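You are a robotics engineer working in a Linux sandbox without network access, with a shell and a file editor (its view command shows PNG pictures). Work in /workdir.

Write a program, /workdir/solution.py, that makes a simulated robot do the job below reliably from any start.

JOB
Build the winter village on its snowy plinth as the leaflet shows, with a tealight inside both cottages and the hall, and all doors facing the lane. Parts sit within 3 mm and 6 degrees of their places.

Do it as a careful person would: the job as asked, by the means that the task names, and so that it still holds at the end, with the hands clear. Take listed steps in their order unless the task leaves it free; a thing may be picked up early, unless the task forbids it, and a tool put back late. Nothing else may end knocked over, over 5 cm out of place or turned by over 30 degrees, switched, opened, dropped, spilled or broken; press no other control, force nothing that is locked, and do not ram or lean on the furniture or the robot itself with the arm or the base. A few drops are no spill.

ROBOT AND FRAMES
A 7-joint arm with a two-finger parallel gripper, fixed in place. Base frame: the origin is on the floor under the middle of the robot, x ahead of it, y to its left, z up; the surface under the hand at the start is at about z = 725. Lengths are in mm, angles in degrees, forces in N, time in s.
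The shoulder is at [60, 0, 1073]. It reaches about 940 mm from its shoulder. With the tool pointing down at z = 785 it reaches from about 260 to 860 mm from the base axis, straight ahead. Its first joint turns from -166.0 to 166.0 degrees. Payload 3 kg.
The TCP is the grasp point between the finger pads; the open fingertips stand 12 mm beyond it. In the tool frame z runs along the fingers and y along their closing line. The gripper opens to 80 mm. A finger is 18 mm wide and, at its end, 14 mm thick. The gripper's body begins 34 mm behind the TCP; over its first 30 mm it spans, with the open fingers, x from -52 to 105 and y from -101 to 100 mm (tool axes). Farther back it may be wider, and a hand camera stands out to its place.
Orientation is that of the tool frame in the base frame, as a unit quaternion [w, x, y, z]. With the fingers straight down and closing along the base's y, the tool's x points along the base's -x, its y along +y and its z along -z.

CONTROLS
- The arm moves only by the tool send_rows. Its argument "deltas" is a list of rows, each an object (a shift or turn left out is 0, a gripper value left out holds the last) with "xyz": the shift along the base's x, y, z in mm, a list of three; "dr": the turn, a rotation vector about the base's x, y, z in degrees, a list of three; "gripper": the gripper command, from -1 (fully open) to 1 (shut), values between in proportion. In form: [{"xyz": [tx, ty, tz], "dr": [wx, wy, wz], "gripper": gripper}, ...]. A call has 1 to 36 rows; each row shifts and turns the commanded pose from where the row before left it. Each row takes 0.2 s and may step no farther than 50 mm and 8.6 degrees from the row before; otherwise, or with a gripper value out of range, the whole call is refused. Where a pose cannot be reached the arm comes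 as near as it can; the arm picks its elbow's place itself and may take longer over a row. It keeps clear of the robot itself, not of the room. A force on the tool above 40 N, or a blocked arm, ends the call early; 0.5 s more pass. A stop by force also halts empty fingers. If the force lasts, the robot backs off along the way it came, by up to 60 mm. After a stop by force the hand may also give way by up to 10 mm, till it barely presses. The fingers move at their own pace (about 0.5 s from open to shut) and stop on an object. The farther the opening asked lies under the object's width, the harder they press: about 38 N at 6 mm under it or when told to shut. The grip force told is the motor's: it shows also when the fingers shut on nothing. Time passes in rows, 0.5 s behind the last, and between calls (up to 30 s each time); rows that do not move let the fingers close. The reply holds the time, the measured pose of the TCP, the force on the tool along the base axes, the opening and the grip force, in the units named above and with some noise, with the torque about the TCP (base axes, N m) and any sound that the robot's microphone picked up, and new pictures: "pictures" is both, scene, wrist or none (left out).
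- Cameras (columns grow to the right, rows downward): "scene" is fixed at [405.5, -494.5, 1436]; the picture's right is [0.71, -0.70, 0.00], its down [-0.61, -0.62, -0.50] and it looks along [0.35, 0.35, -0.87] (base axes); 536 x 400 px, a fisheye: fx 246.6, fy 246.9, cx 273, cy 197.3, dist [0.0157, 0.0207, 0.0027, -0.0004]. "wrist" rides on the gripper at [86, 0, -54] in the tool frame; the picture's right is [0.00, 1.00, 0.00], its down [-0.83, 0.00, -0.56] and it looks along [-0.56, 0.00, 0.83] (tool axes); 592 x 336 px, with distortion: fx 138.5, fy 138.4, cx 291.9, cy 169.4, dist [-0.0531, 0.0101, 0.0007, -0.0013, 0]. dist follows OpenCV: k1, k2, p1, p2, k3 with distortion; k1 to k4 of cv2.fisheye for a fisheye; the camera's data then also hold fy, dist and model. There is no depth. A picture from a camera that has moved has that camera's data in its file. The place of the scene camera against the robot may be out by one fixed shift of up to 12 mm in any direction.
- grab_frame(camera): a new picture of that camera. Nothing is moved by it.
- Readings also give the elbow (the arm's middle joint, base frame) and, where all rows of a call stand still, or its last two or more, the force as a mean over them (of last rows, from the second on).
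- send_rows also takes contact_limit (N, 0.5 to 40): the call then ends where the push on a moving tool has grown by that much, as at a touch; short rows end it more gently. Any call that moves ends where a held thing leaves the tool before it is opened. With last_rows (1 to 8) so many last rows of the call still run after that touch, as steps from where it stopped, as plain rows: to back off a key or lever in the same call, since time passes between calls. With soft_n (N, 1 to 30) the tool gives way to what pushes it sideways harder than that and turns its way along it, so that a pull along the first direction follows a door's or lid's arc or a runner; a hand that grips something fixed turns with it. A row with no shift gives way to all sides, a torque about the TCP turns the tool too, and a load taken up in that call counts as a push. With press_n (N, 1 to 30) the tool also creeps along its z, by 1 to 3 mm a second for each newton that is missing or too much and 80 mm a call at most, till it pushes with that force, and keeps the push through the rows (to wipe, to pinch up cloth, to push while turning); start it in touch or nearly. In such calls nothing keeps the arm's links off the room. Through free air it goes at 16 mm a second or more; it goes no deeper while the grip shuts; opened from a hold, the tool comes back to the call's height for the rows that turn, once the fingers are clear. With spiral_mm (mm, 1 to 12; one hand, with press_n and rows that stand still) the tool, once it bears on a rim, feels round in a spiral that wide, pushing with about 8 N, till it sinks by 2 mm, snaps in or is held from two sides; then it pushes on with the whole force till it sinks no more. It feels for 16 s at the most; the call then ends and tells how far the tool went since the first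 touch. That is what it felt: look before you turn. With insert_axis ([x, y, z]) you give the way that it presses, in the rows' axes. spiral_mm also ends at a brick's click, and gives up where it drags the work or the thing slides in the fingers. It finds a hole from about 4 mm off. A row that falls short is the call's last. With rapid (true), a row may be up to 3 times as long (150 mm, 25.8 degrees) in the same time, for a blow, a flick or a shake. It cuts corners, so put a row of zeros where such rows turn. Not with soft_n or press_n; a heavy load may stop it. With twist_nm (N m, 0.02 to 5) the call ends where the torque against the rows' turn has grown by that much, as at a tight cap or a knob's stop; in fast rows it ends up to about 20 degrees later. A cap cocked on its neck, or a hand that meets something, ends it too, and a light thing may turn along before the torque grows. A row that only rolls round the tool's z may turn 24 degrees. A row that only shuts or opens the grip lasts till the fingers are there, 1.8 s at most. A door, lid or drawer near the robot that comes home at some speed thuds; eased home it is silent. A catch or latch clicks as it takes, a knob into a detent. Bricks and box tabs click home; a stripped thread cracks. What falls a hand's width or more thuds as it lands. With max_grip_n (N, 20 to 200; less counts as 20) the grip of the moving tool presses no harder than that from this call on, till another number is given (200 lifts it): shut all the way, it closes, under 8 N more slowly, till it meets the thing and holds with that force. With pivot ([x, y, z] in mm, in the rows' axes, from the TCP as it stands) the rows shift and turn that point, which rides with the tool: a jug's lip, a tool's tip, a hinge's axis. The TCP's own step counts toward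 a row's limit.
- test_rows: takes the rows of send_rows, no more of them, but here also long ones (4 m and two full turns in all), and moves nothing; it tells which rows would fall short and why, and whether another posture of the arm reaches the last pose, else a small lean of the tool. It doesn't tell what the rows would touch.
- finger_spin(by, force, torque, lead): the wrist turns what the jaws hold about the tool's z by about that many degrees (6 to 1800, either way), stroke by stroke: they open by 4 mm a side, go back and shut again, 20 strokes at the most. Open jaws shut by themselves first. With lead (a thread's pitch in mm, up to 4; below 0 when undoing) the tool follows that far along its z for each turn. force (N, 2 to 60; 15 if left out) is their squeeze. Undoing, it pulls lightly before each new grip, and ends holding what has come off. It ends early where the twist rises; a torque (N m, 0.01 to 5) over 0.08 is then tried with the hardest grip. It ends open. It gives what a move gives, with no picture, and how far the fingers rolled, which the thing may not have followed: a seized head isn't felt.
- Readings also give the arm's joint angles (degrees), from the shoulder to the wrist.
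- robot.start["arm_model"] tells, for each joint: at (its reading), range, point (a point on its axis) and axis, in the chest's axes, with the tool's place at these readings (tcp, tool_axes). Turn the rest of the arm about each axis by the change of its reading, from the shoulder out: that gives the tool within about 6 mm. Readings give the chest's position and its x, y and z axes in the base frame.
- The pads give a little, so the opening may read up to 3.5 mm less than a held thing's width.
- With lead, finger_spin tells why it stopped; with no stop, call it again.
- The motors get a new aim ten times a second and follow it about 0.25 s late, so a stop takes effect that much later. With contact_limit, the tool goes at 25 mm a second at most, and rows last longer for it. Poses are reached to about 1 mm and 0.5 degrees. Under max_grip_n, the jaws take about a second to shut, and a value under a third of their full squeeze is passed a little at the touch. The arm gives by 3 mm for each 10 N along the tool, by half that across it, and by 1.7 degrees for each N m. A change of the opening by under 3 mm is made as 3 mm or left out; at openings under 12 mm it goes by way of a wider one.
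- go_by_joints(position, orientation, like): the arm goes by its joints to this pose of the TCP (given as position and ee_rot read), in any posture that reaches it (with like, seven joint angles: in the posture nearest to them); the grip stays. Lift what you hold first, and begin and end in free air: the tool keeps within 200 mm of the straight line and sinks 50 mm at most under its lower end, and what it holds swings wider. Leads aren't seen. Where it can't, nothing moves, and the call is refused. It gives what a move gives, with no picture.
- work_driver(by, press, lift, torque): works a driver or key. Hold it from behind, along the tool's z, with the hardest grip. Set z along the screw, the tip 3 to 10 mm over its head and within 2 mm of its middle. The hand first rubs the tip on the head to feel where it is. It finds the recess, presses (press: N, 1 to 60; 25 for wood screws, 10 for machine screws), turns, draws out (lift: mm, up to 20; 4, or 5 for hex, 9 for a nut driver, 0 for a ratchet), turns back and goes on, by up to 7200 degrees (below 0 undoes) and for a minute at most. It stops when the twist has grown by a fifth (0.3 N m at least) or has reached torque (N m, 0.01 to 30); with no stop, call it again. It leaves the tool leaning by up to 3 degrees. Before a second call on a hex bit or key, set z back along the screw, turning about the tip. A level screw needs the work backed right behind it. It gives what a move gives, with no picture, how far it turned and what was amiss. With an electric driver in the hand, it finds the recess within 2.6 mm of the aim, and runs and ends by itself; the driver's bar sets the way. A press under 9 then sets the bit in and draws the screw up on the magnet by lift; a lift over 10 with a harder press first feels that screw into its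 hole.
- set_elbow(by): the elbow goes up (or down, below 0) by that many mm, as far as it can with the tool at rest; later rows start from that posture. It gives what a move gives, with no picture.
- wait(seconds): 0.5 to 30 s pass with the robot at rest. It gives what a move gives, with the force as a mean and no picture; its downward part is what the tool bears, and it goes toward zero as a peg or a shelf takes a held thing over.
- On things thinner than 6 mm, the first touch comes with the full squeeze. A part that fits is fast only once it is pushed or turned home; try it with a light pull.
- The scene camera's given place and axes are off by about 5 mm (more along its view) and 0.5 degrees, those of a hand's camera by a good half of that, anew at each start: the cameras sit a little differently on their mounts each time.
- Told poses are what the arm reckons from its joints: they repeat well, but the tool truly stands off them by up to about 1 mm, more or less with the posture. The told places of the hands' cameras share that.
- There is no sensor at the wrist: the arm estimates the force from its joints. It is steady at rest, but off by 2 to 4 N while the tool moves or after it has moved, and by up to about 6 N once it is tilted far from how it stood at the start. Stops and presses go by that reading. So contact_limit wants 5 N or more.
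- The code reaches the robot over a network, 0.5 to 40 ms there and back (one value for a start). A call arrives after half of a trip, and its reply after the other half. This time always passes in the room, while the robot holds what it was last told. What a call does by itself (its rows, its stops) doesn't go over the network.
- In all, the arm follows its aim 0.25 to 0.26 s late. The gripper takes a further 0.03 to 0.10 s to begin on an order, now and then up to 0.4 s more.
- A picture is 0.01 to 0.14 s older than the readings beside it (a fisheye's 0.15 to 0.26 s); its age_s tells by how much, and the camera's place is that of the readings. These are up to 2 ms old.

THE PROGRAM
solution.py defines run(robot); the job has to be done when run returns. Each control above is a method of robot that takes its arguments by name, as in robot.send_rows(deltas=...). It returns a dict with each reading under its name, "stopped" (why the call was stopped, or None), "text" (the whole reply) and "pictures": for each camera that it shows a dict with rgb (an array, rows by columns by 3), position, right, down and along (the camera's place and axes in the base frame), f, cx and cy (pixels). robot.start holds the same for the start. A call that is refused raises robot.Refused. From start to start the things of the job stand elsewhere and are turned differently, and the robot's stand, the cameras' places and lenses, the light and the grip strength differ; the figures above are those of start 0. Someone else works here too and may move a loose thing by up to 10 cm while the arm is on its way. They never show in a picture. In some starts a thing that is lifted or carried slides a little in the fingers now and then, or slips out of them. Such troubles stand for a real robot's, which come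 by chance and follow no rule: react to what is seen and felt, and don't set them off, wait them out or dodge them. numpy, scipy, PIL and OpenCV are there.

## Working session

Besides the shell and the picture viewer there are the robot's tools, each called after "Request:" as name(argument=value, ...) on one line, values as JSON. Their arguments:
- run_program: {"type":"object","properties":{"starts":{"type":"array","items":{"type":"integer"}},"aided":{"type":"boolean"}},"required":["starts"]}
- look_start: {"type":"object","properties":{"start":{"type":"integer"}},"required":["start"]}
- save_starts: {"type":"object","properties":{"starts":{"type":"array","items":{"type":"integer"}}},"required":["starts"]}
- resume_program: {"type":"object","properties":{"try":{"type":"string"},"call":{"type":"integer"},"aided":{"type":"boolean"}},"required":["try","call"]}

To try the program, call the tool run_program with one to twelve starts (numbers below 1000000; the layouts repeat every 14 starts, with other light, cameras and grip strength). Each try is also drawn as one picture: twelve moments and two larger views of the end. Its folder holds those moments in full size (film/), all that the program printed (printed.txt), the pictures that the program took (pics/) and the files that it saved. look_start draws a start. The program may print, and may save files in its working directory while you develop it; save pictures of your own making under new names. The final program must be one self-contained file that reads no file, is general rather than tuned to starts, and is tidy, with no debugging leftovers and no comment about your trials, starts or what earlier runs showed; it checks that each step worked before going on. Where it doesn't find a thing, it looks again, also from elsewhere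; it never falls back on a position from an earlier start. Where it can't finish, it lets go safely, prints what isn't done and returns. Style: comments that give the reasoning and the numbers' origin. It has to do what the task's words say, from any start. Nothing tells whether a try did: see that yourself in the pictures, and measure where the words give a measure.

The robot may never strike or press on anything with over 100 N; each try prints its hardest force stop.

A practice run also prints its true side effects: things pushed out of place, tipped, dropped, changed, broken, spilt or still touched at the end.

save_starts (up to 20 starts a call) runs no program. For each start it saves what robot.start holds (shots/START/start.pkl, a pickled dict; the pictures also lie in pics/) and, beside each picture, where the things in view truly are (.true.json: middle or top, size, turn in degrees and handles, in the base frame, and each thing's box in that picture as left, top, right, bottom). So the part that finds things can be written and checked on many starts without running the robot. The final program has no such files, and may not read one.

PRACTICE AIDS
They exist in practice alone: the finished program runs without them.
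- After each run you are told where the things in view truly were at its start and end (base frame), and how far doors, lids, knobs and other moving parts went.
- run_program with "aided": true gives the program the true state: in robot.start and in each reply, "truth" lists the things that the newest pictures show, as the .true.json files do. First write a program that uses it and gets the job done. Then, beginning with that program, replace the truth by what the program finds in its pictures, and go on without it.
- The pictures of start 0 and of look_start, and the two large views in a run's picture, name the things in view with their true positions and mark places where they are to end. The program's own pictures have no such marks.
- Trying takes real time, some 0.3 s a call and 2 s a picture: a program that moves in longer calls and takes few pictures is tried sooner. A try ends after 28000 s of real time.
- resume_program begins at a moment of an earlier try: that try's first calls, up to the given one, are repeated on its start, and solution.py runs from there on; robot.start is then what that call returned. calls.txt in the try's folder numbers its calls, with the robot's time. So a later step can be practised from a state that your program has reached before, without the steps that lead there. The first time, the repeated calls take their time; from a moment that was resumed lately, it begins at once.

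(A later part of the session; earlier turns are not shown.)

```bash
cd /workdir; cat src/60_plan.py
```

```text
# --------------------------------------------------------------------------------------- grips

LEANS = (0, 12, -12, 24, -24, 35, -35, 45, -45)
PAD = np.array([[x, 0, z] for x in np.arange(-8.5, 9) for z in np.arange(-9.5, 12)])    # a point per mm^2
TIPS = rectangle(18, 0, 12)
SLIDE = 6.0             # a grip should outlast the part's sliding down by so much
FALLEN = 25.0           # from this tilt on, a part is stood up before it is carried to its seat
ENTRY = 30.0            # the hand goes so far along its fingers onto a part that does not stand

# A way to hold a part, with all the poses of the tool on it that the part's symmetry makes alike.
# rest is the part's pose over a spot on the table where the grip can set it down.
Grip = collections.namedtuple('Grip', 'merit width poses rest', defaults=[np.eye(4)])


def opening(width):
    """Wide enough for the errors of a close look, without reaching far towards the neighbours."""
    return min(width + 12, FULL_GAP)


def release(width):
    """Enough to let go of a part. The jaws get to an opening under 12 only by way of a wider one."""
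    return float(np.clip(width + 6, 13, FULL_GAP))


def hand_at(tool, gap):
    return [Thing(fingers(round(gap)), tool), Thing(HAND_BODY, tool)]


def entry_to(tool, part):
    """The pose from which the hand goes onto a part; it comes down to that pose from above."""
    return backed(tool, ENTRY if tilt_of(part.pose) > 5 else 0)


def firmness(faces, lean, spots):
    """How well pads with this lean hold the faces (up to 1), for spots of the TCP; x runs along the faces."""
    x, _, z = np.moveaxis(carry(tool_frame(lean=lean), PAD) + spots[:, None], -1, 0)
    # A turned part is touched along a line, which the pads' give widens to a few millimetres.
    touch, after = ((np.abs(x) <= max(faces.run, 3)) & (height >= faces.bottom) & (height <= faces.top)
                    for height in (z, z + SLIDE))
    middle = (x * touch).sum(axis=1) / np.maximum(touch.sum(axis=1), 1)
    merit = (np.sqrt(touch.mean(axis=1)) + np.sqrt(after.mean(axis=1))) / 2
    merit -= np.abs(middle) / 80 + np.abs(middle - spots[:, 0]) / 60
    return np.where(touch.sum(axis=1) >= 30, merit, 0)


def awkwardness(faces):
    """A wide grip leaves the open fingers little room, and one off the middle lets the part sag."""
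    return 0.3 * (faces.width > 70) + abs(faces.aside) / 120


def fits_on(kind, tool, width):
    """Whether the hand, at this pose on a part or a little deeper, touches it with nothing but the pads' faces."""
    part = Thing(kind, frame())
    return (Thing(HAND_BODY, tool).gap_to(part, 5) > 4
            and all(hand_at(backed(tool, way), width + 4)[0].gap_to(part, 2) > 1.5 for way in (0, -3)))


@functools.cache
def grips(kind):
    """The ways to hold a kind of part so that it can be set into its seat, the best first."""
    found, repeat = [], 360 if kind.front else kind.period or 15
    for faces, lean in itertools.product(kind.faces, LEANS):
        shifts = (0, -0.6 * faces.run, 0.6 * faces.run) if faces.run > 15 else (0, -4, 4)
        heights = np.arange(kind.tips[0], kind.tips[1] + 0.5)[::-1] - carry(tool_frame(lean=lean), TIPS)[:, 2].min()
        for first, shift in itertools.product([yaw for yaw in faces.yaws if yaw < faces.yaws[0] + repeat], shifts):
            spots, options = np.array([[shift, faces.aside, height] for height in heights]), []
            for merit, spot in zip(firmness(faces, lean, spots), spots):
                # A lower grip has less room round it, so it is kept only if it holds better.
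                tool = tool_frame(spot, 0, lean)
                if (merit > (options[-1][0] + 0.005 if options else 0.2)
                        and fits_on(kind, frame(yaw=first) @ tool, faces.width)):
                    options.append((merit, tool))
            for merit, tool in options[::-4]:
                poses = [frame(yaw=yaw) @ tool for yaw in range(first, first + 360, repeat)]
                # A leaning hand strains the wrist.
                found.append(Grip(merit - abs(lean) / 120 - awkwardness(faces), faces.width, poses))
    return sorted(found, key=lambda grip: -grip.merit)


def on_the_mat(kind, pose):
    """The pose, shifted so that the part rests on the origin."""
    part = Thing(kind, pose)
    return nudge(pose, -np.r_[part.middle[:2], part.bottom])


def resting(kind, tool, lean, limit, width):
    """The pose nearest to upright in which a part can be set down with the hand clear of the table.

    tool is the hand's pose on the part and lean its lean there; over the table it leans up to limit.
    """
    for leaning in np.clip(lean, -limit, limit) * np.linspace(1, 0, 16):
        rest = on_the_mat(kind, nudge(frame(), np.r_[0, 0, 0, (lean - leaning) * tool[:3, 1]]))
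        pads, body = hand_at(rest @ tool, opening(width))
        if pads.bottom > 2 and body.bottom > 7:
            break
    return rest


def toppled(kind, rest):
    """The tilt at which a part ends if it is let go in a pose, and given a push of 7 degrees the wrong way."""
    up, tilts = rest[2, :3], np.radians(np.arange(181))
    ups = np.outer(np.cos(tilts), (0, 0, 1)) + np.outer(np.sin(tilts), unit(up * (1, 1, 0) + (1e-6, 0, 0)))
    heights = ((kind.centroid - kind.shape.corners) @ ups.T).max(axis=0)
    tilt = min(round(tilt_of(rest)) + 7, 179)
    way = 1 if heights[tilt + 1] < heights[tilt] else -1
    while 0 <= tilt + way <= 180 and heights[tilt + way] < heights[tilt]:
        tilt += way
    return tilt


def fallen_grips(part, table):
    """The ways to take a fallen part with the closing line level, each with the hand's lean on the part."""
    for faces in part.kind.faces:
        spots = np.array([[x, faces.aside, z] for x in np.arange(-faces.run - 9, faces.run + 10, 2.0)
                          for z in np.arange(faces.bottom - 9, faces.top + 10, 2.0)])
        for yaw, lean in itertools.product(faces.yaws, (*LEANS, 30, -30)):
            side = part.pose @ frame(yaw=yaw)
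            if abs(side[2, 1]) > (0.5 if part.kind.period else 0.135):
                continue
            lean = wrap(lean + np.degrees(np.arctan2(-side[2, 0], side[2, 2])))
            pads = hand_at(side @ tool_frame(lean=lean), opening(faces.width))[0]
            places = carry(side, spots)
            tips = places[:, 2] - side[2, 3] + pads.bottom - table.ground(places)
            merits, least, count = firmness(faces, lean, spots), 1.8, 0
            # Of equally firm spots, the one nearer to the part's top leaves the hand more room.
            for index in np.argsort(-merits - spots[:, 2] / 500):
                tool = frame(yaw=yaw) @ tool_frame(spots[index], 0, lean)
                if (merits[index] > 0.1 and tips[index] > least and count < 3
                        and all(fits_on(part.kind, backed(tool, way), faces.width) for way in (0, 10, 20, ENTRY))):
                    yield Grip(merits[index] - awkwardness(faces), faces.width, [tool]), lean
                    # Higher spots are offered too, in case the part lies on something.
                    least, count = tips[index] + 1.5 * (1 + count), count + 1


def righting_grips(part, table):
    """The ways to turn a fallen part about the closing line so that it comes to rest nearer to upright."""
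    found = []
    for grip, lean in fallen_grips(part, table) if tilt_of(part.pose) > FALLEN else ():
        # The arm gets to a steeper lean in few places, so that is the second choice.
        for limit in (46, 60):
            rest = resting(part.kind, grip.poses[0], lean, limit, grip.width)
            end = toppled(part.kind, rest)
            if end < tilt_of(part.pose) - 20:
                found.append(grip._replace(merit=grip.merit - (end + abs(tilt_of(rest) - end)) / 100 - (limit - 46) / 70,
                                           rest=rest))
                break
    return sorted(found, key=lambda grip: -grip.merit)


def shifting_grips(part, table):
    """The ways to take a part elsewhere: upright if it about stands, else as it lies."""
    if tilt_of(part.pose) <= FALLEN:
        return grips(part.kind)
    found = [grip._replace(merit=grip.merit - (180 - tilt_of(part.pose @ grip.poses[0])) / 120,
                           rest=on_the_mat(part.kind, part.pose)) for grip, _ in fallen_grips(part, table)]
    return sorted(found, key=lambda grip: -grip.merit)


# ------------------------------------------------------------------------------------ planning

ROOM_WORTH = 0.6        # what ample room for the hand is worth against a full grip
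SIDE_ROOM, HEADROOM = 14.0, 15.0    # beside and over things on the way; rows cut corners by half of that
STRIDE = 25.0           # between the poses of a route, which the side room bridges

# The tool's pose on the part, and the part's pose on its seat (or, set aside, in the base frame).
Plan = collections.namedtuple('Plan', 'merit width grip turn')


class Relief:
    """How high things stand over each point of the table, widened by the room that is kept beside them."""

    CELL, CELLS = 4.0, 600

    def __init__(self, table, things, floor):
        self.into = invert(table.pose)
        heights = np.full((self.CELLS, self.CELLS), floor, np.float32)
        for thing in things:
            points = carry(thing.pose, thing.shape.cloud(5))
            np.maximum.at(heights, self.cells(points), points[:, 2])
        width = 2 * round(SIDE_ROOM / self.CELL) + 1
        self.heights = cv2.dilate(heights, cv2.getStructuringElement(cv2.MORPH_ELLIPSE, (width, width)))
        places = (np.arange(self.CELLS) - self.CELLS // 2) * self.CELL
        # Behind the mat stands the wall. What stands on the next table is unknown, so it is given a wide berth.
        self.heights[np.abs(places) > table.size[0] / 2 + 100] = floor + 100
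        self.heights[:, places > table.size[1] / 2 - 10] = 5000

    def cells(self, points):
        cells = (points @ self.into[:2, :3].T + self.into[:2, 3]) / self.CELL + self.CELLS // 2
        return tuple(np.moveaxis(cells.astype(int).clip(0, self.CELLS - 1), -1, 0))

    def under(self, points):
        return self.heights[self.cells(points)]


class Planner:
    """Chooses grips and ways that keep the hand off everything on and behind the table."""

    def __init__(self, table, kinematics):
        self.table, self.kinematics = table, kinematics
        self.chance = np.random.default_rng(0)
        self.whim = 0.0         # how much chance has a say in the choice of a grip, so that no failure repeats itself
        # The tool's yaw against the arm's plane when the last joint is in the middle of its range.
        self.untwisted = -(kinematics.low[6] + kinematics.high[6]) / 2
        # The mat's far edge, where the wall stands, is found to about 10 mm.
        wall = Shape([(None, box(3000, 100, -100, 1500, y=table.size[1] / 2 + 40))], spacing=500)
        top = Shape([(None, box(3000, 3000, -100, 0))], spacing=500)
        self.bounds = [Thing(wall, table.pose), Thing(top, table.pose)]

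    def room(self, tool, gap, things, care=1.0):
        """How freely the hand stands: 1 with ample room, 0 or less where it might touch.

        care scales what counts as ample.
        """
        room = 1.0
        for piece, least, more in zip(hand_at(tool, gap), (1.5, 4), (5.5 * care, 12 * care)):
            for thing in (*things, *self.bounds):
                distance = piece.gap_to(thing, least + more)
                if least < distance < least + more:
                    # Heights are known better than places, so less is needed underneath.
                    distance = max(distance, Thing(piece.shape, raised(piece.pose, more)).gap_to(thing, least + more))
                room = min(room, (distance - least) / more)
                if room <= 0:
                    return room
        return room

    def reaches(self, tool, care=1.0):
        """Whether the arm gets to a pose with its forearm and wrist clear of the leaflet and the table."""
        joints = self.kinematics.posture(tool, care)
        if joints is None:
            return False
        points = self.kinematics.forward(joints)[1]
        forearm = np.linspace(points[3], points[5], 8)
        # The links are some 130 mm thick.
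        return all(thing.shape.distance(carry(invert(thing.pose), forearm)).min() > 65 + 10 * care
                   for thing in (*self.table.leaflet, self.bounds[1]))

    def twist(self, tool):
        """About how far the last joint is from the middle of its range."""
        return wrap(yaw_of(tool) - self.kinematics.azimuth(tool[:3, 3]) - self.untwisted)

    def best_pose(self, part, grip, gap, things, care, dislike):
        """Of a grip's poses on a part, the best that the arm reaches, after what it lacks; or None."""
        rated = []
        for pose in grip.poses:
            tool = part.pose @ pose
            room = self.room(tool, gap, things, care)
            if room > 0 and tilt_of(part.pose) > 5:
                room = min(room, self.room(entry_to(tool, part), gap, things, care))
            if room > 0:
                rated.append((ROOM_WORTH * (1 - room) + 0.05 * (self.twist(tool) / 150) ** 2 + dislike(tool), pose))
        for lack, pose in sorted(rated, key=lambda entry: entry[0]):
            tool = part.pose @ pose
            if self.reaches(tool) and all(self.reaches(raised(entry_to(tool, part), height)) for height in (65, 130)):
                return lack, pose
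        return None

    def picking(self, part, grip, things, failed):
        def dislike(tool):
            # A pose that has failed is disliked, and so is one in which the camera cannot see the part.
            repeats = sum(np.linalg.norm(step_between(tool, pose) * np.repeat([1, 0.5], 3)) < 10 for pose in failed)
            hidden = any(thing.hides(tool[None, :3, 3], carry(tool, CAMERA_PLACE)) for thing in things)
            return 0.3 * (repeats + hidden) + self.chance.uniform(0, self.whim)

        return self.best_pose(part, grip, opening(grip.width), things, 1.0, dislike)

    def blockers(self, part, choices, things):
        """The fewest things that would have to go for the hand to take a part by one of the grips in choices."""
        fixed, options = [self.table.plinth, *self.table.leaflet], []
        for grip in choices:
            for pose in grip.poses:
                tools, gap = (part.pose @ pose, entry_to(part.pose @ pose, part)), opening(grip.width)
                if self.picking(part, grip._replace(poses=[pose]), fixed, ()):
                    options.append([thing for thing in things if thing is not part
                                    and min(self.room(tool, gap, [thing]) for tool in tools) <= 0])
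        return min(options, key=len, default=[])

    def placing(self, part, grip, things):
        def dislike(tool):
            # Facing the plinth's middle, the camera sees the most of it.
            return 0.04 * (1 + tool[:2, 0] @ unit(self.table.plinth.middle - tool[:3, 3])[:2])

        # What is built is known more closely than what is loose.
        return self.best_pose(part, grip, release(grip.width), things, 0.3, dislike)

    def plan(self, part, seat, things, failed=()):
        """The best grip that both takes a part and sets it on its seat, unlike the poses that failed."""
        others, best = [thing for thing in things if thing is not part], None
        for grip in grips(part.kind):
            if best and grip.merit < best.merit + 0.05:
                break
            place = self.placing(Thing(part.kind, seat), grip, others)
            if place and not (best and grip.merit - place[0] <= best.merit):
                pick = self.picking(part, grip, others, failed)
                if pick and not (best and grip.merit - place[0] - pick[0] <= best.merit):
                    best = Plan(grip.merit - place[0] - pick[0], grip.width, pick[1], place[1] @ invert(pick[1]))
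        return best

    def free_spots(self, near, things):
        """Places on the mat with room round them, within easy reach and off its edges, the best first."""
        points = grid(self.table.pose, *self.table.size, 10)
        taken = Relief(self.table, things, 0).under(points) > 0
        room = np.minimum(10 * cv2.distanceTransform((~taken).astype(np.uint8), cv2.DIST_L2, 5), 100)
        radius = np.linalg.norm(points[..., :2] - self.kinematics.shoulder[:2], axis=2)
        merit = room - np.linalg.norm(points - near, axis=2) / 10 - (np.abs(radius - 530) - 130).clip(0) / 2
        merit -= (110 - self.table.inside(points)).clip(0)
        spots = []
        for index in np.argsort(-merit, axis=None):
            point = points.reshape(-1, 3)[index]
            if room.flat[index] > 25 and all(np.linalg.norm(point - spot) > 50 for spot in spots) and len(spots) < 10:
                spots.append(point)
        return spots

    def rests(self, kind, grip, tool, things):
        """Poses on the mat in which a part can be set down that is held with a grip, now at tool."""
        for spot in self.free_spots(tool[:3, 3], things):
            for turn in (0, 45, -45, 90, -90, 135, -135, 180):
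                yaw = yaw_of(tool) + turn - yaw_of(grip.rest @ grip.poses[0])
                part = Thing(kind, frame(spot, yaw) @ grip.rest)
                if all(part.gap_to(thing, 15) >= 15 for thing in things):
                    place = self.best_pose(part, grip, opening(grip.width), things, 1.0, lambda _: 0)
                    if place and place[0] < 0.2:
                        yield part.pose

    def plan_aside(self, part, choices, things, failed=(), suits=lambda pose: True):
        """A plan that takes a part by one of the grips in choices to a free spot, in a pose that suits."""
        others, picks = [thing for thing in things if thing is not part], []
        for grip in choices:
            if len(picks) >= 3 and grip.merit < max(picks, key=lambda entry: entry[0])[0]:
                break
            if pick := self.picking(part, grip, others, failed):
                picks.append((grip.merit - pick[0], grip._replace(poses=[pick[1]])))
        for merit, grip in sorted(picks, key=lambda entry: -entry[0])[:6]:
            tool, load = part.pose @ grip.poses[0], Thing(part.kind, invert(grip.poses[0]))
            for pose in itertools.islice(self.rests(part.kind, grip, tool, others), 24):
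                goal = raised(pose @ grip.poses[0], HEADROOM)
                if suits(pose) and self.route(tool, goal, grip.width, others, self.table.pose[2, 3], load):
                    return Plan(merit, grip.width, grip.poses[0], pose)
        return None

    def route(self, start, goal, gap, things, floor, load=None):
        """Poses from over start to over goal that keep the hand over floor and off things; or None."""
        return Router(self, start, goal, gap, Relief(self.table, things, floor), load).best_route()


class Router:
    """Seeks the cheapest way between two poses of the tool.

    A way is a list of stops that hold x, y, the twist, and the tool's tilt as a rotation vector; the
    heights follow from the relief. A load (given in the tool's frame) goes as low and as far from
    the table's edges as can be, so that neither it nor anything else comes to harm if it slips.
    """

    def __init__(self, planner, start, goal, gap, relief, load):
        self.planner, self.kinematics, self.relief, self.load = planner, planner.kinematics, relief, load
        self.heights = start[2, 3], goal[2, 3]
        self.first, self.last = (np.r_[tool[:2, 3], planner.twist(tool), Rotation.from_matrix(
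            (frame(yaw=-yaw_of(tool)) @ tool @ tool_frame())[:3, :3]).as_rotvec(True)] for tool in (start, goal))
        self.cloud = np.vstack([HAND_BODY.cloud(16), fingers(round(gap)).cloud(7)]
                               + ([carry(load.pose, load.shape.cloud(7))] if load else []))

    def ways(self):
        """Straight or by one point, and with the hand's turn timed variously."""
        first, last = self.first, self.last
        yield [first, last]
        low, high = sorted(self.kinematics.azimuth(stop) for stop in (first, last))
        points = [carry(frame(self.kinematics.shoulder, azimuth), [radius, 0, 0])[:2]
                  for radius in range(340, 781, 70) for azimuth in np.arange(low - 12, high + 20, 4000 / radius)]
        for point in [first[:2], last[:2], *points]:
            before, after = np.linalg.norm(point - first[:2]) + 1, np.linalg.norm(point - last[:2]) + 1
            for shares in ((before / (before + after),), (0, 1), (0,), (1,)):
                stops = [np.r_[point, first[2:] + share * (last - first)[2:]] for share in shares]
                yield [first, *stops, last]
                if np.abs([first[3:], last[3:]]).max() > 15 and shares[0] == 0:
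                    # A leaning tool cannot be turned all round everywhere.
                    yield [first, *(stop * (1, 1, 1, 0, 0, 0) for stop in stops), last]

    @staticmethod
    def strides(stops):
        """How many rows each leg of a way takes."""
        legs = np.diff(stops, axis=0)
        return np.maximum(np.linalg.norm(legs[:, :2], axis=1) / STRIDE, np.linalg.norm(legs[:, 2:], axis=1) / 7)

    def rated(self, stops):
        """The cost of a way, and its poses."""
        legs = [np.linspace(first, last, int(count) + 2)[1:]
                for first, last, count in zip(stops, stops[1:], self.strides(stops))]
        rows = np.vstack([stops[0], *legs])
        yaws = rows[:, 2] + self.kinematics.azimuth(rows.T) + self.planner.untwisted
        poses = np.tile(np.eye(4), (len(rows), 1, 1))
        poses[:, :3, :3] = (Rotation.from_euler('z', yaws[:, None], True)
                            * Rotation.from_rotvec(rows[:, 3:], True)).as_matrix() @ tool_frame()[:3, :3]
        poses[:, :2, 3] = rows[:, :2]
        points = carry_all(poses, self.cloud)
        needs = np.pad((self.relief.under(points) - points[..., 2]).max(axis=1) + HEADROOM, 1, 'edge')
        least = np.linspace(*self.heights, len(rows))
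        least[1:-1] *= self.load is None
        poses[:, 2, 3] = heights = np.max([needs[:-2], needs[1:-1], needs[2:], least], axis=0)
        costs = 1 + np.abs(np.diff(heights, prepend=self.heights[0])) / 45
        if self.load:
            corners = carry_all(poses, self.load.corners)
            falls = corners[..., 2].min(axis=1) - self.planner.table.pose[2, 3]
            margins = self.planner.table.inside(corners.mean(axis=1)) - falls / 2
            costs *= (1 + (falls / 35) ** 2) * (1 + 6 * ramp(margins, 60, 0))
        return costs.sum() + abs(heights[-1] - self.heights[1]) / 45, poses

    def is_possible(self, poses):
        return poses[:, 2, 3].max() < 1200 and all(self.planner.reaches(pose, 0.5) for pose in poses[::-2])

    def variations(self, stops, cost):
        """Ever cheaper ways that come of bending one by chance, each with its cost and poses."""
        stops = np.insert(stops, [1, len(stops) - 1], [np.mean(stops[:2], axis=0), np.mean(stops[-2:], axis=0)], axis=0)
        for size in np.geomspace(60, 15, 400):
            trial, which = stops.copy(), self.planner.chance.integers(1, len(stops) - 1)
            trial[which:min(which + self.planner.chance.integers(1, 4), len(stops) - 1), :3] += self.planner.chance.normal(0, size, 3)
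            radii = np.linalg.norm(trial[1:-1, :2] - self.kinematics.shoulder[:2], axis=1)
            if np.abs(trial[1:-1, 2]).max() < 150 and 320 < radii.min() and radii.max() < 790:
                lower, poses = self.rated(trial)
                if lower < cost:
                    stops, cost = trial, lower
                    yield cost, poses

    def best_route(self):
        waiting, best, route, bound = [], None, None, np.inf
        ways = sorted(self.ways(), key=lambda stops: self.strides(stops).sum())
        for number, stops in enumerate(ways):
            # No way costs less than its number of rows, so the best one so far bounds the search.
            if self.strides(stops).sum() < bound:
                waiting.append((*self.rated(stops), stops))
            if number % 40 == 0 or number == len(ways) - 1:
                for cost, poses, way in sorted(waiting, key=lambda entry: entry[0]):
                    if cost < bound and self.is_possible(poses):
                        best, route, bound = way, poses, cost
                waiting = []
        if best and self.load:
            better = [poses for _, poses in self.variations(best, bound)]
            route = next((poses for poses in better[::-2] if self.is_possible(poses)), route)
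        return best and list(route)
```

```bash
cd /workdir; cat src/65_hold.py src/70_scene.py
```

```text
class Hold:
    """A part in the hand. The lines on it, as they looked when the fingers had shut, tell if it slides."""

    def __init__(self, part, view, width):
        self.part, self.width = part, width
        self.shape = part.shape     # all that the part may cover
        # The pads have centred the part; measuring it all the same cancels the camera's own error.
        fit(part, [view], [0.01, 0.7, 0.01, 0.01, 0.01, 0.01], reaches=(2, 1.3), axes=view.tool[:3, :3])
        self.pose = self.first = invert(view.tool) @ part.pose
        # White on snow, a tealight shows fewer.
        self.least_edges = 0.3 if part.kind is TEALIGHT else 0.45
        eye = carry(invert(part.pose), view.pose[:3, 3])
        skin = np.vstack([solid.skin(0.8) for solid in part.shape.solids])
        # A little outside the surface, the spots take in the outline as well.
        spots = (skin[:, :3] + 0.8 * skin[:, 3:])[(unit(eye - skin[:, :3]) * skin[:, 3:]).sum(axis=1) > -0.1]
        spots = spots[~part.shape.hides(spots, eye, 0) & view.shows(carry(part.pose, spots))]
        pixels = view.project(carry(part.pose, spots))
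        lines = sample(view.crests(0), pixels)
        chosen = np.unique((pixels * 1.5).round(), axis=0, return_index=True)[1]
        chosen = chosen[lines[chosen, 0] + lines[chosen, 2] > 0.6]
        chosen = chosen[::len(chosen) // 400 + 1]
        self.spots, self.lines = spots[chosen], lines[chosen] * (1, 2, 1)

    @property
    def is_known(self):
        return self.shape is self.part.shape

    def load(self, tool):
        """What has to be kept clear on the way, in the tool's frame; tool tells which way is down."""
        return Thing(self.shape, invert(tool) @ raised(tool @ self.pose, -self.part.kind.sag))

    def doubt(self):
        """From now on allows for the part's having swung between the pads, and slid down to their tips."""
        corners = carry(self.pose, self.part.shape.cloud(10))
        lowest = corners + (0, 0, 12 - corners[:, 2].min())
        swept = [carry(frame(pitch=pitch), corners) for pitch in range(-90, 91, 30)]
        self.shape = Shape([(None, carry(invert(self.pose), np.vstack([lowest, *swept])))], spacing=10)

    def follow(self, view):
        """Notes how the part has slid and pitched between the pads."""
        if len(self.spots) < 20 or not self.is_known:
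            return
        down, ahead, pitch = np.array(list(itertools.product(
            np.arange(-1, 18.1, 0.5), np.arange(-2, 2.1, 1), np.arange(-18, 18.1, 1.5)))).T
        closing = view.tool[:3, 1]
        steps = np.c_[np.outer(down, (0, 0, -1)) + np.outer(ahead, np.cross(closing, (0, 0, 1))),
                      np.outer(pitch, closing)]
        poses = np.r_[[view.tool @ self.pose], nudge(view.tool, steps) @ self.first]
        lines = sample(view.crests(0), view.project(carry_all(poses, self.spots)))
        fits = (lines * self.lines).sum(axis=2).mean(axis=1)
        # The background differs from the first picture's, so a slide has to fit clearly better.
        doubts = 0.02 + 0.004 * np.abs(down) + 0.02 * np.abs(ahead) + 0.1 * ramp(np.abs(pitch), 0, 4.5)
        best = np.argmax(fits - np.r_[0, doubts])
        # Lines that have stayed in place mostly fit by over 0.3. Else, about half of the edges have to be found.
        trial = Thing(self.part.kind, poses[best])
        if (best or fits[best] < 0.3) and fit(trial, [view], [1] * 6, reaches=(4, 3, 2, 1.3)) < self.least_edges:
            raise Setback('it has turned in the fingers')
        self.part.pose, self.pose = poses[best], invert(view.tool) @ poses[best]


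# ---------------------------------------------------------------------------- keeping an eye on

SURE_EDGES = 0.6        # of a part's edges, 0.4 to 0.9 are found where it is, and up to 0.5 where it is not
DOOR_SHOWS = 0.45       # about halfway between a plain wall's sign and a front's
FOUND = 0.55            # a found part makes 0.7 to 1.3; the best of many wrong poses up to 0.5
SWEEP_TURNS = (0, 60, -25)      # of the hand, so that each sweep sees the table from other sides
OVERHEAD = 325.0        # the TCP's height over the table from which it clears the leaflet


class Scene:
    """Keeps track of where everything is, and takes the hand round it."""

    def __init__(self, arm):
        self.arm = arm
        self.table = self.plinth = self.planner = self.hold = None
        self.loose, self.built = [], {}
        self.lost = []          # parts that have left their last known pose
        self.unfound = []       # those, and the ones sought in vain: they may still be about where they were
        self.strayed = set()    # parts that were found again, and may be upside down
        self.sightings = {}     # for each loose part, views of it since it last moved
        self.sweeps = collections.defaultdict(lambda: iter(SWEEP_TURNS))    # those left for each kind
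        self.chance = np.random.default_rng(0)

    @property
    def things(self):
        return [self.plinth, *self.table.leaflet, *self.built.values(), *self.loose]

    def others(self, part):
        return [thing for thing in self.things if thing is not part]

    @property
    def level(self):
        return self.plinth.pose[2, 3]

    @property
    def unknown_height(self):
        """How high a part may stand that is not accounted for."""
        return max([0] + [PLINTH_TOP + 2 * kind.shape.size for kind in self.missing()])

    @property
    def floor(self):
        """Loose parts may be moved, so the empty hand keeps over the tallest of them wherever it stands."""
        return self.level + max(40, self.unknown_height, *(part.shape.high[2] for part in self.loose))

    def seat(self, step):
        if step.on:
            support = self.built[step.on]
            return raised(support.pose, support.shape.high[2] - step.kind.depth)
        return self.plinth.pose @ frame([step.x, step.y, PLINTH_TOP - step.kind.depth])

    def add(self, part, views=()):
        self.loose.append(part)
        self.sightings[part] = list(views)
        self.unfound = [other for other in self.unfound if other is not part and other.kind in self.missing()]

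    def remove(self, part):
        self.loose = [other for other in self.loose if other is not part]
        self.built = {name: other for name, other in self.built.items() if other is not part}
        self.sightings.pop(part, None)

    def stack(self, part):
        """A part and what is built on it, from the top down."""
        above = [self.built[step.name] for step in STEPS if step.name in self.built and self.built.get(step.on) is part]
        return [other for upper in above for other in self.stack(upper)] + [part]

    def lose(self, part):
        """Notes that a part has to be found again, like all that was built on it."""
        for other in self.stack(part):
            self.remove(other)
            self.lost.append(other)
            self.unfound.append(other)

    def hover(self, tool, part):
        """The pose straight over tool in which the hand stands clear above a part and all loose ones."""
        lowest = min(piece.bottom for piece in hand_at(tool, FULL_GAP))
        return raised(tool, max(max(part.top, self.floor) + HEADROOM + 5 - lowest, 0))

    def travel(self, goal):
        """Takes the hand and what it holds to goal; tells whether there is a way."""
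        load = self.hold and self.hold.load(goal)
        floor = self.level + self.unknown_height if load else self.floor
        route = self.planner.route(self.arm.aim, goal, self.arm.gap, self.things + self.unfound, floor, load)
        if route:
            self.arm.follow(route)
            self.arm.move(goal, contact_limit=2 * TOUCH)
        return bool(route)

    def look(self):
        view = self.arm.look()
        for part in self.loose:
            if part.distance_to(view.tool[:3, 3]) < 200:
                self.sightings[part] = self.sightings[part][-19:] + [view]
        return view

    def look_from(self, poses):
        """A list with the view from the first of poses that the hand gets to; empty if there is none."""
        for pose in poses:
            if (self.planner.room(pose, self.arm.gap, self.things + self.unfound) > 0.9
                    and self.planner.reaches(pose) and self.travel(pose)):
                return [self.look()]
        return []

    def look_round(self, point, twists=(-125, -40, 40, 125)):
        """Views of a place from several sides, from as near as is safe."""
        kinematics, views = self.arm.kinematics, []
        azimuth, radius = kinematics.azimuth(point), np.linalg.norm((point - kinematics.shoulder)[:2])
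        for twist in sorted(twists, key=lambda twist: twist * np.sign(-self.planner.twist(self.arm.aim))):
            # Where the place is out of reach, the hand stays nearer to the middle of the arm's range.
            views += self.look_from(
                tool_frame(carry(frame([*kinematics.shoulder[:2], self.floor], azimuth),
                                 [radius + np.clip(550 - radius, -pull, pull), 0, height]),
                           azimuth + twist + self.planner.untwisted)
                for pull in (0, 50, 100, 170, 250) for height in (40, 80, 120, 160))
        return views

    def rise(self):
        """Takes the hand up to where it is clear of everything."""
        if not self.planner or not self.travel(tool_frame([450, 0, TABLE + OVERHEAD], 0)):
            self.arm.move(raised(self.arm.aim, TABLE + OVERHEAD - self.arm.aim[2, 3]))

    def sweep(self, turn):
        """Views of all that the arm reaches: one pass near the robot, one farther out. turn varies them."""
        arm, views = self.arm, []
        self.rise()
        stops = [(azimuth, 450, turn - 80) for azimuth in range(85, -66, -30)]
        stops += [(azimuth, 600, turn + 90) for azimuth in range(-45, 96, 28)]
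        for azimuth, radius, twist in stops:
            place = carry(frame(arm.kinematics.shoulder, azimuth), [radius, 0, 0])
            pose = tool_frame([*place[:2], TABLE + OVERHEAD], azimuth + twist)
            joints = arm.kinematics.posture(pose)
            if joints is not None and arm.swing(pose, joints):
                views.append(arm.look())
        return views

    def survey(self, turn):
        """Finds the plinth, the mat, the leaflet and the parts, and calibrates the camera on the way."""
        self.planner, self.loose = None, []
        views = self.sweep(turn)
        self.plinth = Thing(PLINTH, find_plinth(views, TABLE))
        if fit(self.plinth, views, [8, 8, 1, 0.01, 0.01, 3], reaches=(5, 4, 3, 2, 1.3, 1.3), calibrate=True) < 0.5:
            raise Setback('the plinth is not to be seen')
        self.table = Table(self.plinth, views, self.arm.kinematics.shoulder)
        self.table.measure(views)
        if self.table.find_leaflet(views) < 0.2:
            raise Setback('the leaflet is not to be seen')
        self.planner = Planner(self.table, self.arm.kinematics)
        self.take_stock([step.kind for step in STEPS], views)
        # Only close views from several sides and leans tell the camera's place from the plinth's.
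        for side, twist, lean in ((-1, 170, 0), (-1, 90, -25), (0, 0, -35), (1, -80, -25), (1, -80, 15)):
            spot = carry(frame(self.plinth.pose[:3, 3], yaw_of(self.table.pose)), [110 * side, 0, 160])
            views += self.look_from([tool_frame(spot, self.arm.kinematics.azimuth(spot) + twist, lean)])
        fit(self.plinth, views, [2, 2, 2, 0.01, 0.01, 1], reaches=(3, 2, 1.3, 1.3, 1.3), calibrate=True)
        self.table.pose[2, 3] = self.level
        self.planner = Planner(self.table, self.arm.kinematics)
        for part in self.loose:
            part.pose[2, 3] = self.level
            self.table.merit(part, views, self.things)
        self.take_stock(self.missing(), views)

    def missing(self):
        """The kinds of the parts that are neither built, nor held, nor known to lie somewhere."""
        known = collections.Counter(thing.kind for thing in self.things + ([self.hold.part] if self.hold else []))
        return list((collections.Counter(step.kind for step in STEPS) - known).elements())

    def take_stock(self, kinds, views):
        """Seeks parts that stand on the mat."""
        for part in self.table.find_parts(kinds, views, self.things):
            self.add(part, views)

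    def showing(self, part, views, share=0.5):
        """Those of the views that show such a share of a part from near enough to judge."""
        return [view for view in views if np.linalg.norm(part.middle - view.pose[:3, 3]) < 300
                and in_sight(view, part, self.things) > share]

    def review(self, views):
        """Counts as lost those parts that the views would show if they were still in their place."""
        for part in [*self.built.values(), *self.loose]:
            others, shown = self.others(part), self.showing(part, views)
            if not shown or part in self.lost:
                continue
            trial = Thing(part.kind, part.pose)
            edges = fit(trial, shown, freedom(part, 3, 4), others, reaches=(4, 3, 2, 1.3))
            # With half of the colour's gain added, a part makes over 0.4 and an empty place under 0.15.
            if edges < SURE_EDGES and edges + Clues(self.table, shown, part.kind, others).colour_gain(trial.pose) / 2 < 0.27:
                self.lose(part)
            elif edges > 0.5 and trial.distance_to(part.middle) > 3 and part in self.loose:
                part.pose = trial.pose

    def check_seats(self, views):
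        """Counts as lost those built parts that stand askew or on the rim of their seat, 7 mm too high."""
        for part in list(self.built.values()):
            others, shown = self.others(part), self.showing(part, views, 0.3)
            if shown and part not in self.lost:
                trials = [Thing(part.kind, raised(part.pose, height)) for height in (0, 4)]
                best = max(trials, key=lambda trial: fit(trial, shown, [3, 3, 3, 6, 6, 2], others, (5, 4, 3, 2, 1.3)))
                # The pictures put a seated part's corners within 3 mm of their places.
                if np.linalg.norm(best.corners - part.corners, axis=1).max() > 4.5:
                    self.lose(part)

    def seek(self, lost, views, spots):
        """A lost part in the pose that best accounts for the views, and the share of its edges that they show."""
        spots = spots[self.table.inside(spots) > 0]
        spots[:, 2] = self.table.ground(spots)
        clues = Clues(self.table, views, lost.kind, self.things)
        parts = [Thing(lost.kind, pose) for pose in clues.seek(spots, lost.pose, self.chance)]
        shares = np.array([fit(part, views, [2, 2, 2, 4, 4, 4], self.things) for part in parts])
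        best = np.argmax(shares * clues.scores(np.array([part.pose for part in parts])))
        return parts[best], shares[best] + clues.colour_gain(parts[best].pose) / 2

    def settle(self, part, before, views):
        """The pose of the likeliest of a found part's look-alikes, set on its level if it stands."""
        def likelihood(other):
            sign = part.kind.front and door_sign(other, views, self.things) or 0
            return 30 * max(sign - DOOR_SHOWS, 0) + np.trace(other.pose[:3, :3].T @ before.pose[:3, :3])

        part.pose = max(look_alikes(part, upside_down=True), key=likelihood).pose
        if not part.kind.period:
            x, y, _ = part.pose[:3, 2]
            part.pose = frame(part.pose[:3, 3], np.degrees(np.arctan2(y, x)), tilt_of(part.pose))
        levels = [self.level + height for height in (0, WELL_FLOOR, RECESS_FLOOR, PLINTH_TOP)]
        levels += [self.seat(step)[2, 3] for step in STEPS if step.kind is part.kind and step.on in self.built]
        level = min(levels, key=lambda level: abs(level - part.pose[2, 3]))
        if tilt_of(part.pose) < 5 and abs(level - part.pose[2, 3]) < 2.5:
            part.pose = frame([*part.middle[:2], level], yaw_of(part.pose))
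            fit(part, views, upright(part.kind, 2, 3), self.things)
        return part.pose

    def find_near(self, lost):
        """Looks round the place of a lost part; tells whether it was found."""
        self.arm.open(FULL_GAP)
        hint = lost
        for _ in range(3):
            point, views = hint.middle, self.look_round(hint.middle)
            if not views:
                break
            # What fell may have knocked other parts over.
            self.review(views)
            # A part is moved by 100 mm at most, and seldom bounces farther.
            hint, merit = self.seek(hint, views, point + self.chance.normal(0, 70, (6000, 3)))
            seen = sum(in_sight(view, hint, self.things) > 0.5 for view in views)
            if merit > FOUND and seen >= 2 and hint.distance_to(point) < 100:
                lost.pose = self.settle(hint, lost, views)
                self.add(lost, views)
                self.strayed.add(lost)
                return True
            # What shows only at the edge of the views is looked at from nearer.
            if merit < FOUND / 2 or hint.distance_to(point) < 40:
                break
        return False

    def search(self):
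        """Seeks the lost parts round where they were, the largest first."""
        while self.lost:
            lost = max(self.lost, key=lambda part: part.shape.size)
            self.find_near(lost)
            self.lost.remove(lost)

    def search_table(self, lost):
        """Seeks a part round a place and then on the whole table, each time from other sides."""
        turn = next(self.sweeps[lost.kind], None)
        if turn is None:
            return False
        if self.find_near(lost):
            return True
        spots = grid(self.table.pose, *self.table.size, 6).reshape(-1, 3)
        return self.find_near(self.seek(lost, self.sweep(turn), spots)[0])

    def find_door(self, part):
        """Turns the pose of a part that stands to where its door is; tells whether it saw enough for that."""
        poses = look_alikes(part, upside_down=part in self.strayed)
        for _ in range(5):
            signs = {pose: door_sign(pose, self.sightings[part], self.others(part)) for pose in poses}
            least = max(DOOR_SHOWS, *((sign or 0) - 0.3 for sign in signs.values()))
            doors = [pose for pose in poses if (signs[pose] or 0) > least]
            unseen = [pose for pose in poses if signs[pose] is None]
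            if len(doors) == 1:
                break
            views = self.look_from(
                frame([*part.middle[:2], part.top], yaw_of(pose.pose) + aside)
                @ tool_frame([0, part.shape.low[1] - back, 50], 90, lean)
                for aside in (0, 35, -35) for back, lean in ((50, 0), (0, 0), (-40, 25)) for pose in doors or unseen)
            if not views:
                # Where only one wall cannot be looked at, the door has to be there.
                doors = doors or unseen
                break
            self.review(views)
            if self.lost:
                raise Setback('parts have been moved')
        if len(doors) == 1:
            part.pose = doors[0].pose
        return len(doors) == 1

    def register(self, views, others=()):
        """The correction that takes the built things to where views have them, as the arm stands now."""
        seen = Thing(PLINTH, self.plinth.pose)
        edges = fit(seen, views, [2, 2, 0.8, 0.1, 0.1, 0.4], [*self.others(self.plinth), *others], (4, 2.5, 1.5, 1.3))
        if edges < 0.3:
            self.find_plinth_again(views)
            raise Setback('the plinth was not where it had been')
        # The arm's and the camera's errors account for up to 2 mm. More means that the plinth has been pushed.
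        if np.linalg.norm((seen.corners - self.plinth.corners)[:, :2], axis=1).max() > 2.5:
            self.move_village(frame([*seen.pose[:2, 3], self.level], yaw_of(seen.pose)))
        return seen.pose @ invert(self.plinth.pose)

    def find_plinth_again(self, views):
        """Seeks the plinth from higher up."""
        for _ in range(2):
            self.arm.send(self.arm.rows_along([raised(self.arm.aim, 60)]))
            views = views + [self.arm.look()]
        pose = find_plinth(views, self.level)
        # Houses hide the recesses that tell its front from its back, and nobody turns it round.
        turn = 180 * (abs(wrap(yaw_of(pose) - yaw_of(self.plinth.pose))) > 90)
        trials = [Thing(PLINTH, start) for start in (self.plinth.pose, pose @ frame(yaw=turn))]
        shares = [fit(trial, views, upright(PLINTH, 8, 3), reaches=(5, 4, 3, 2, 1.3)) for trial in trials]
        if max(shares) > 0.25:
            self.move_village(trials[np.argmax(shares)].pose)

    def move_village(self, pose):
        """Notes a new pose of the plinth, which has taken along what is built on it."""
        shift = pose @ invert(self.plinth.pose)
        for thing in (self.plinth, *self.built.values()):
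            thing.pose = shift @ thing.pose
```

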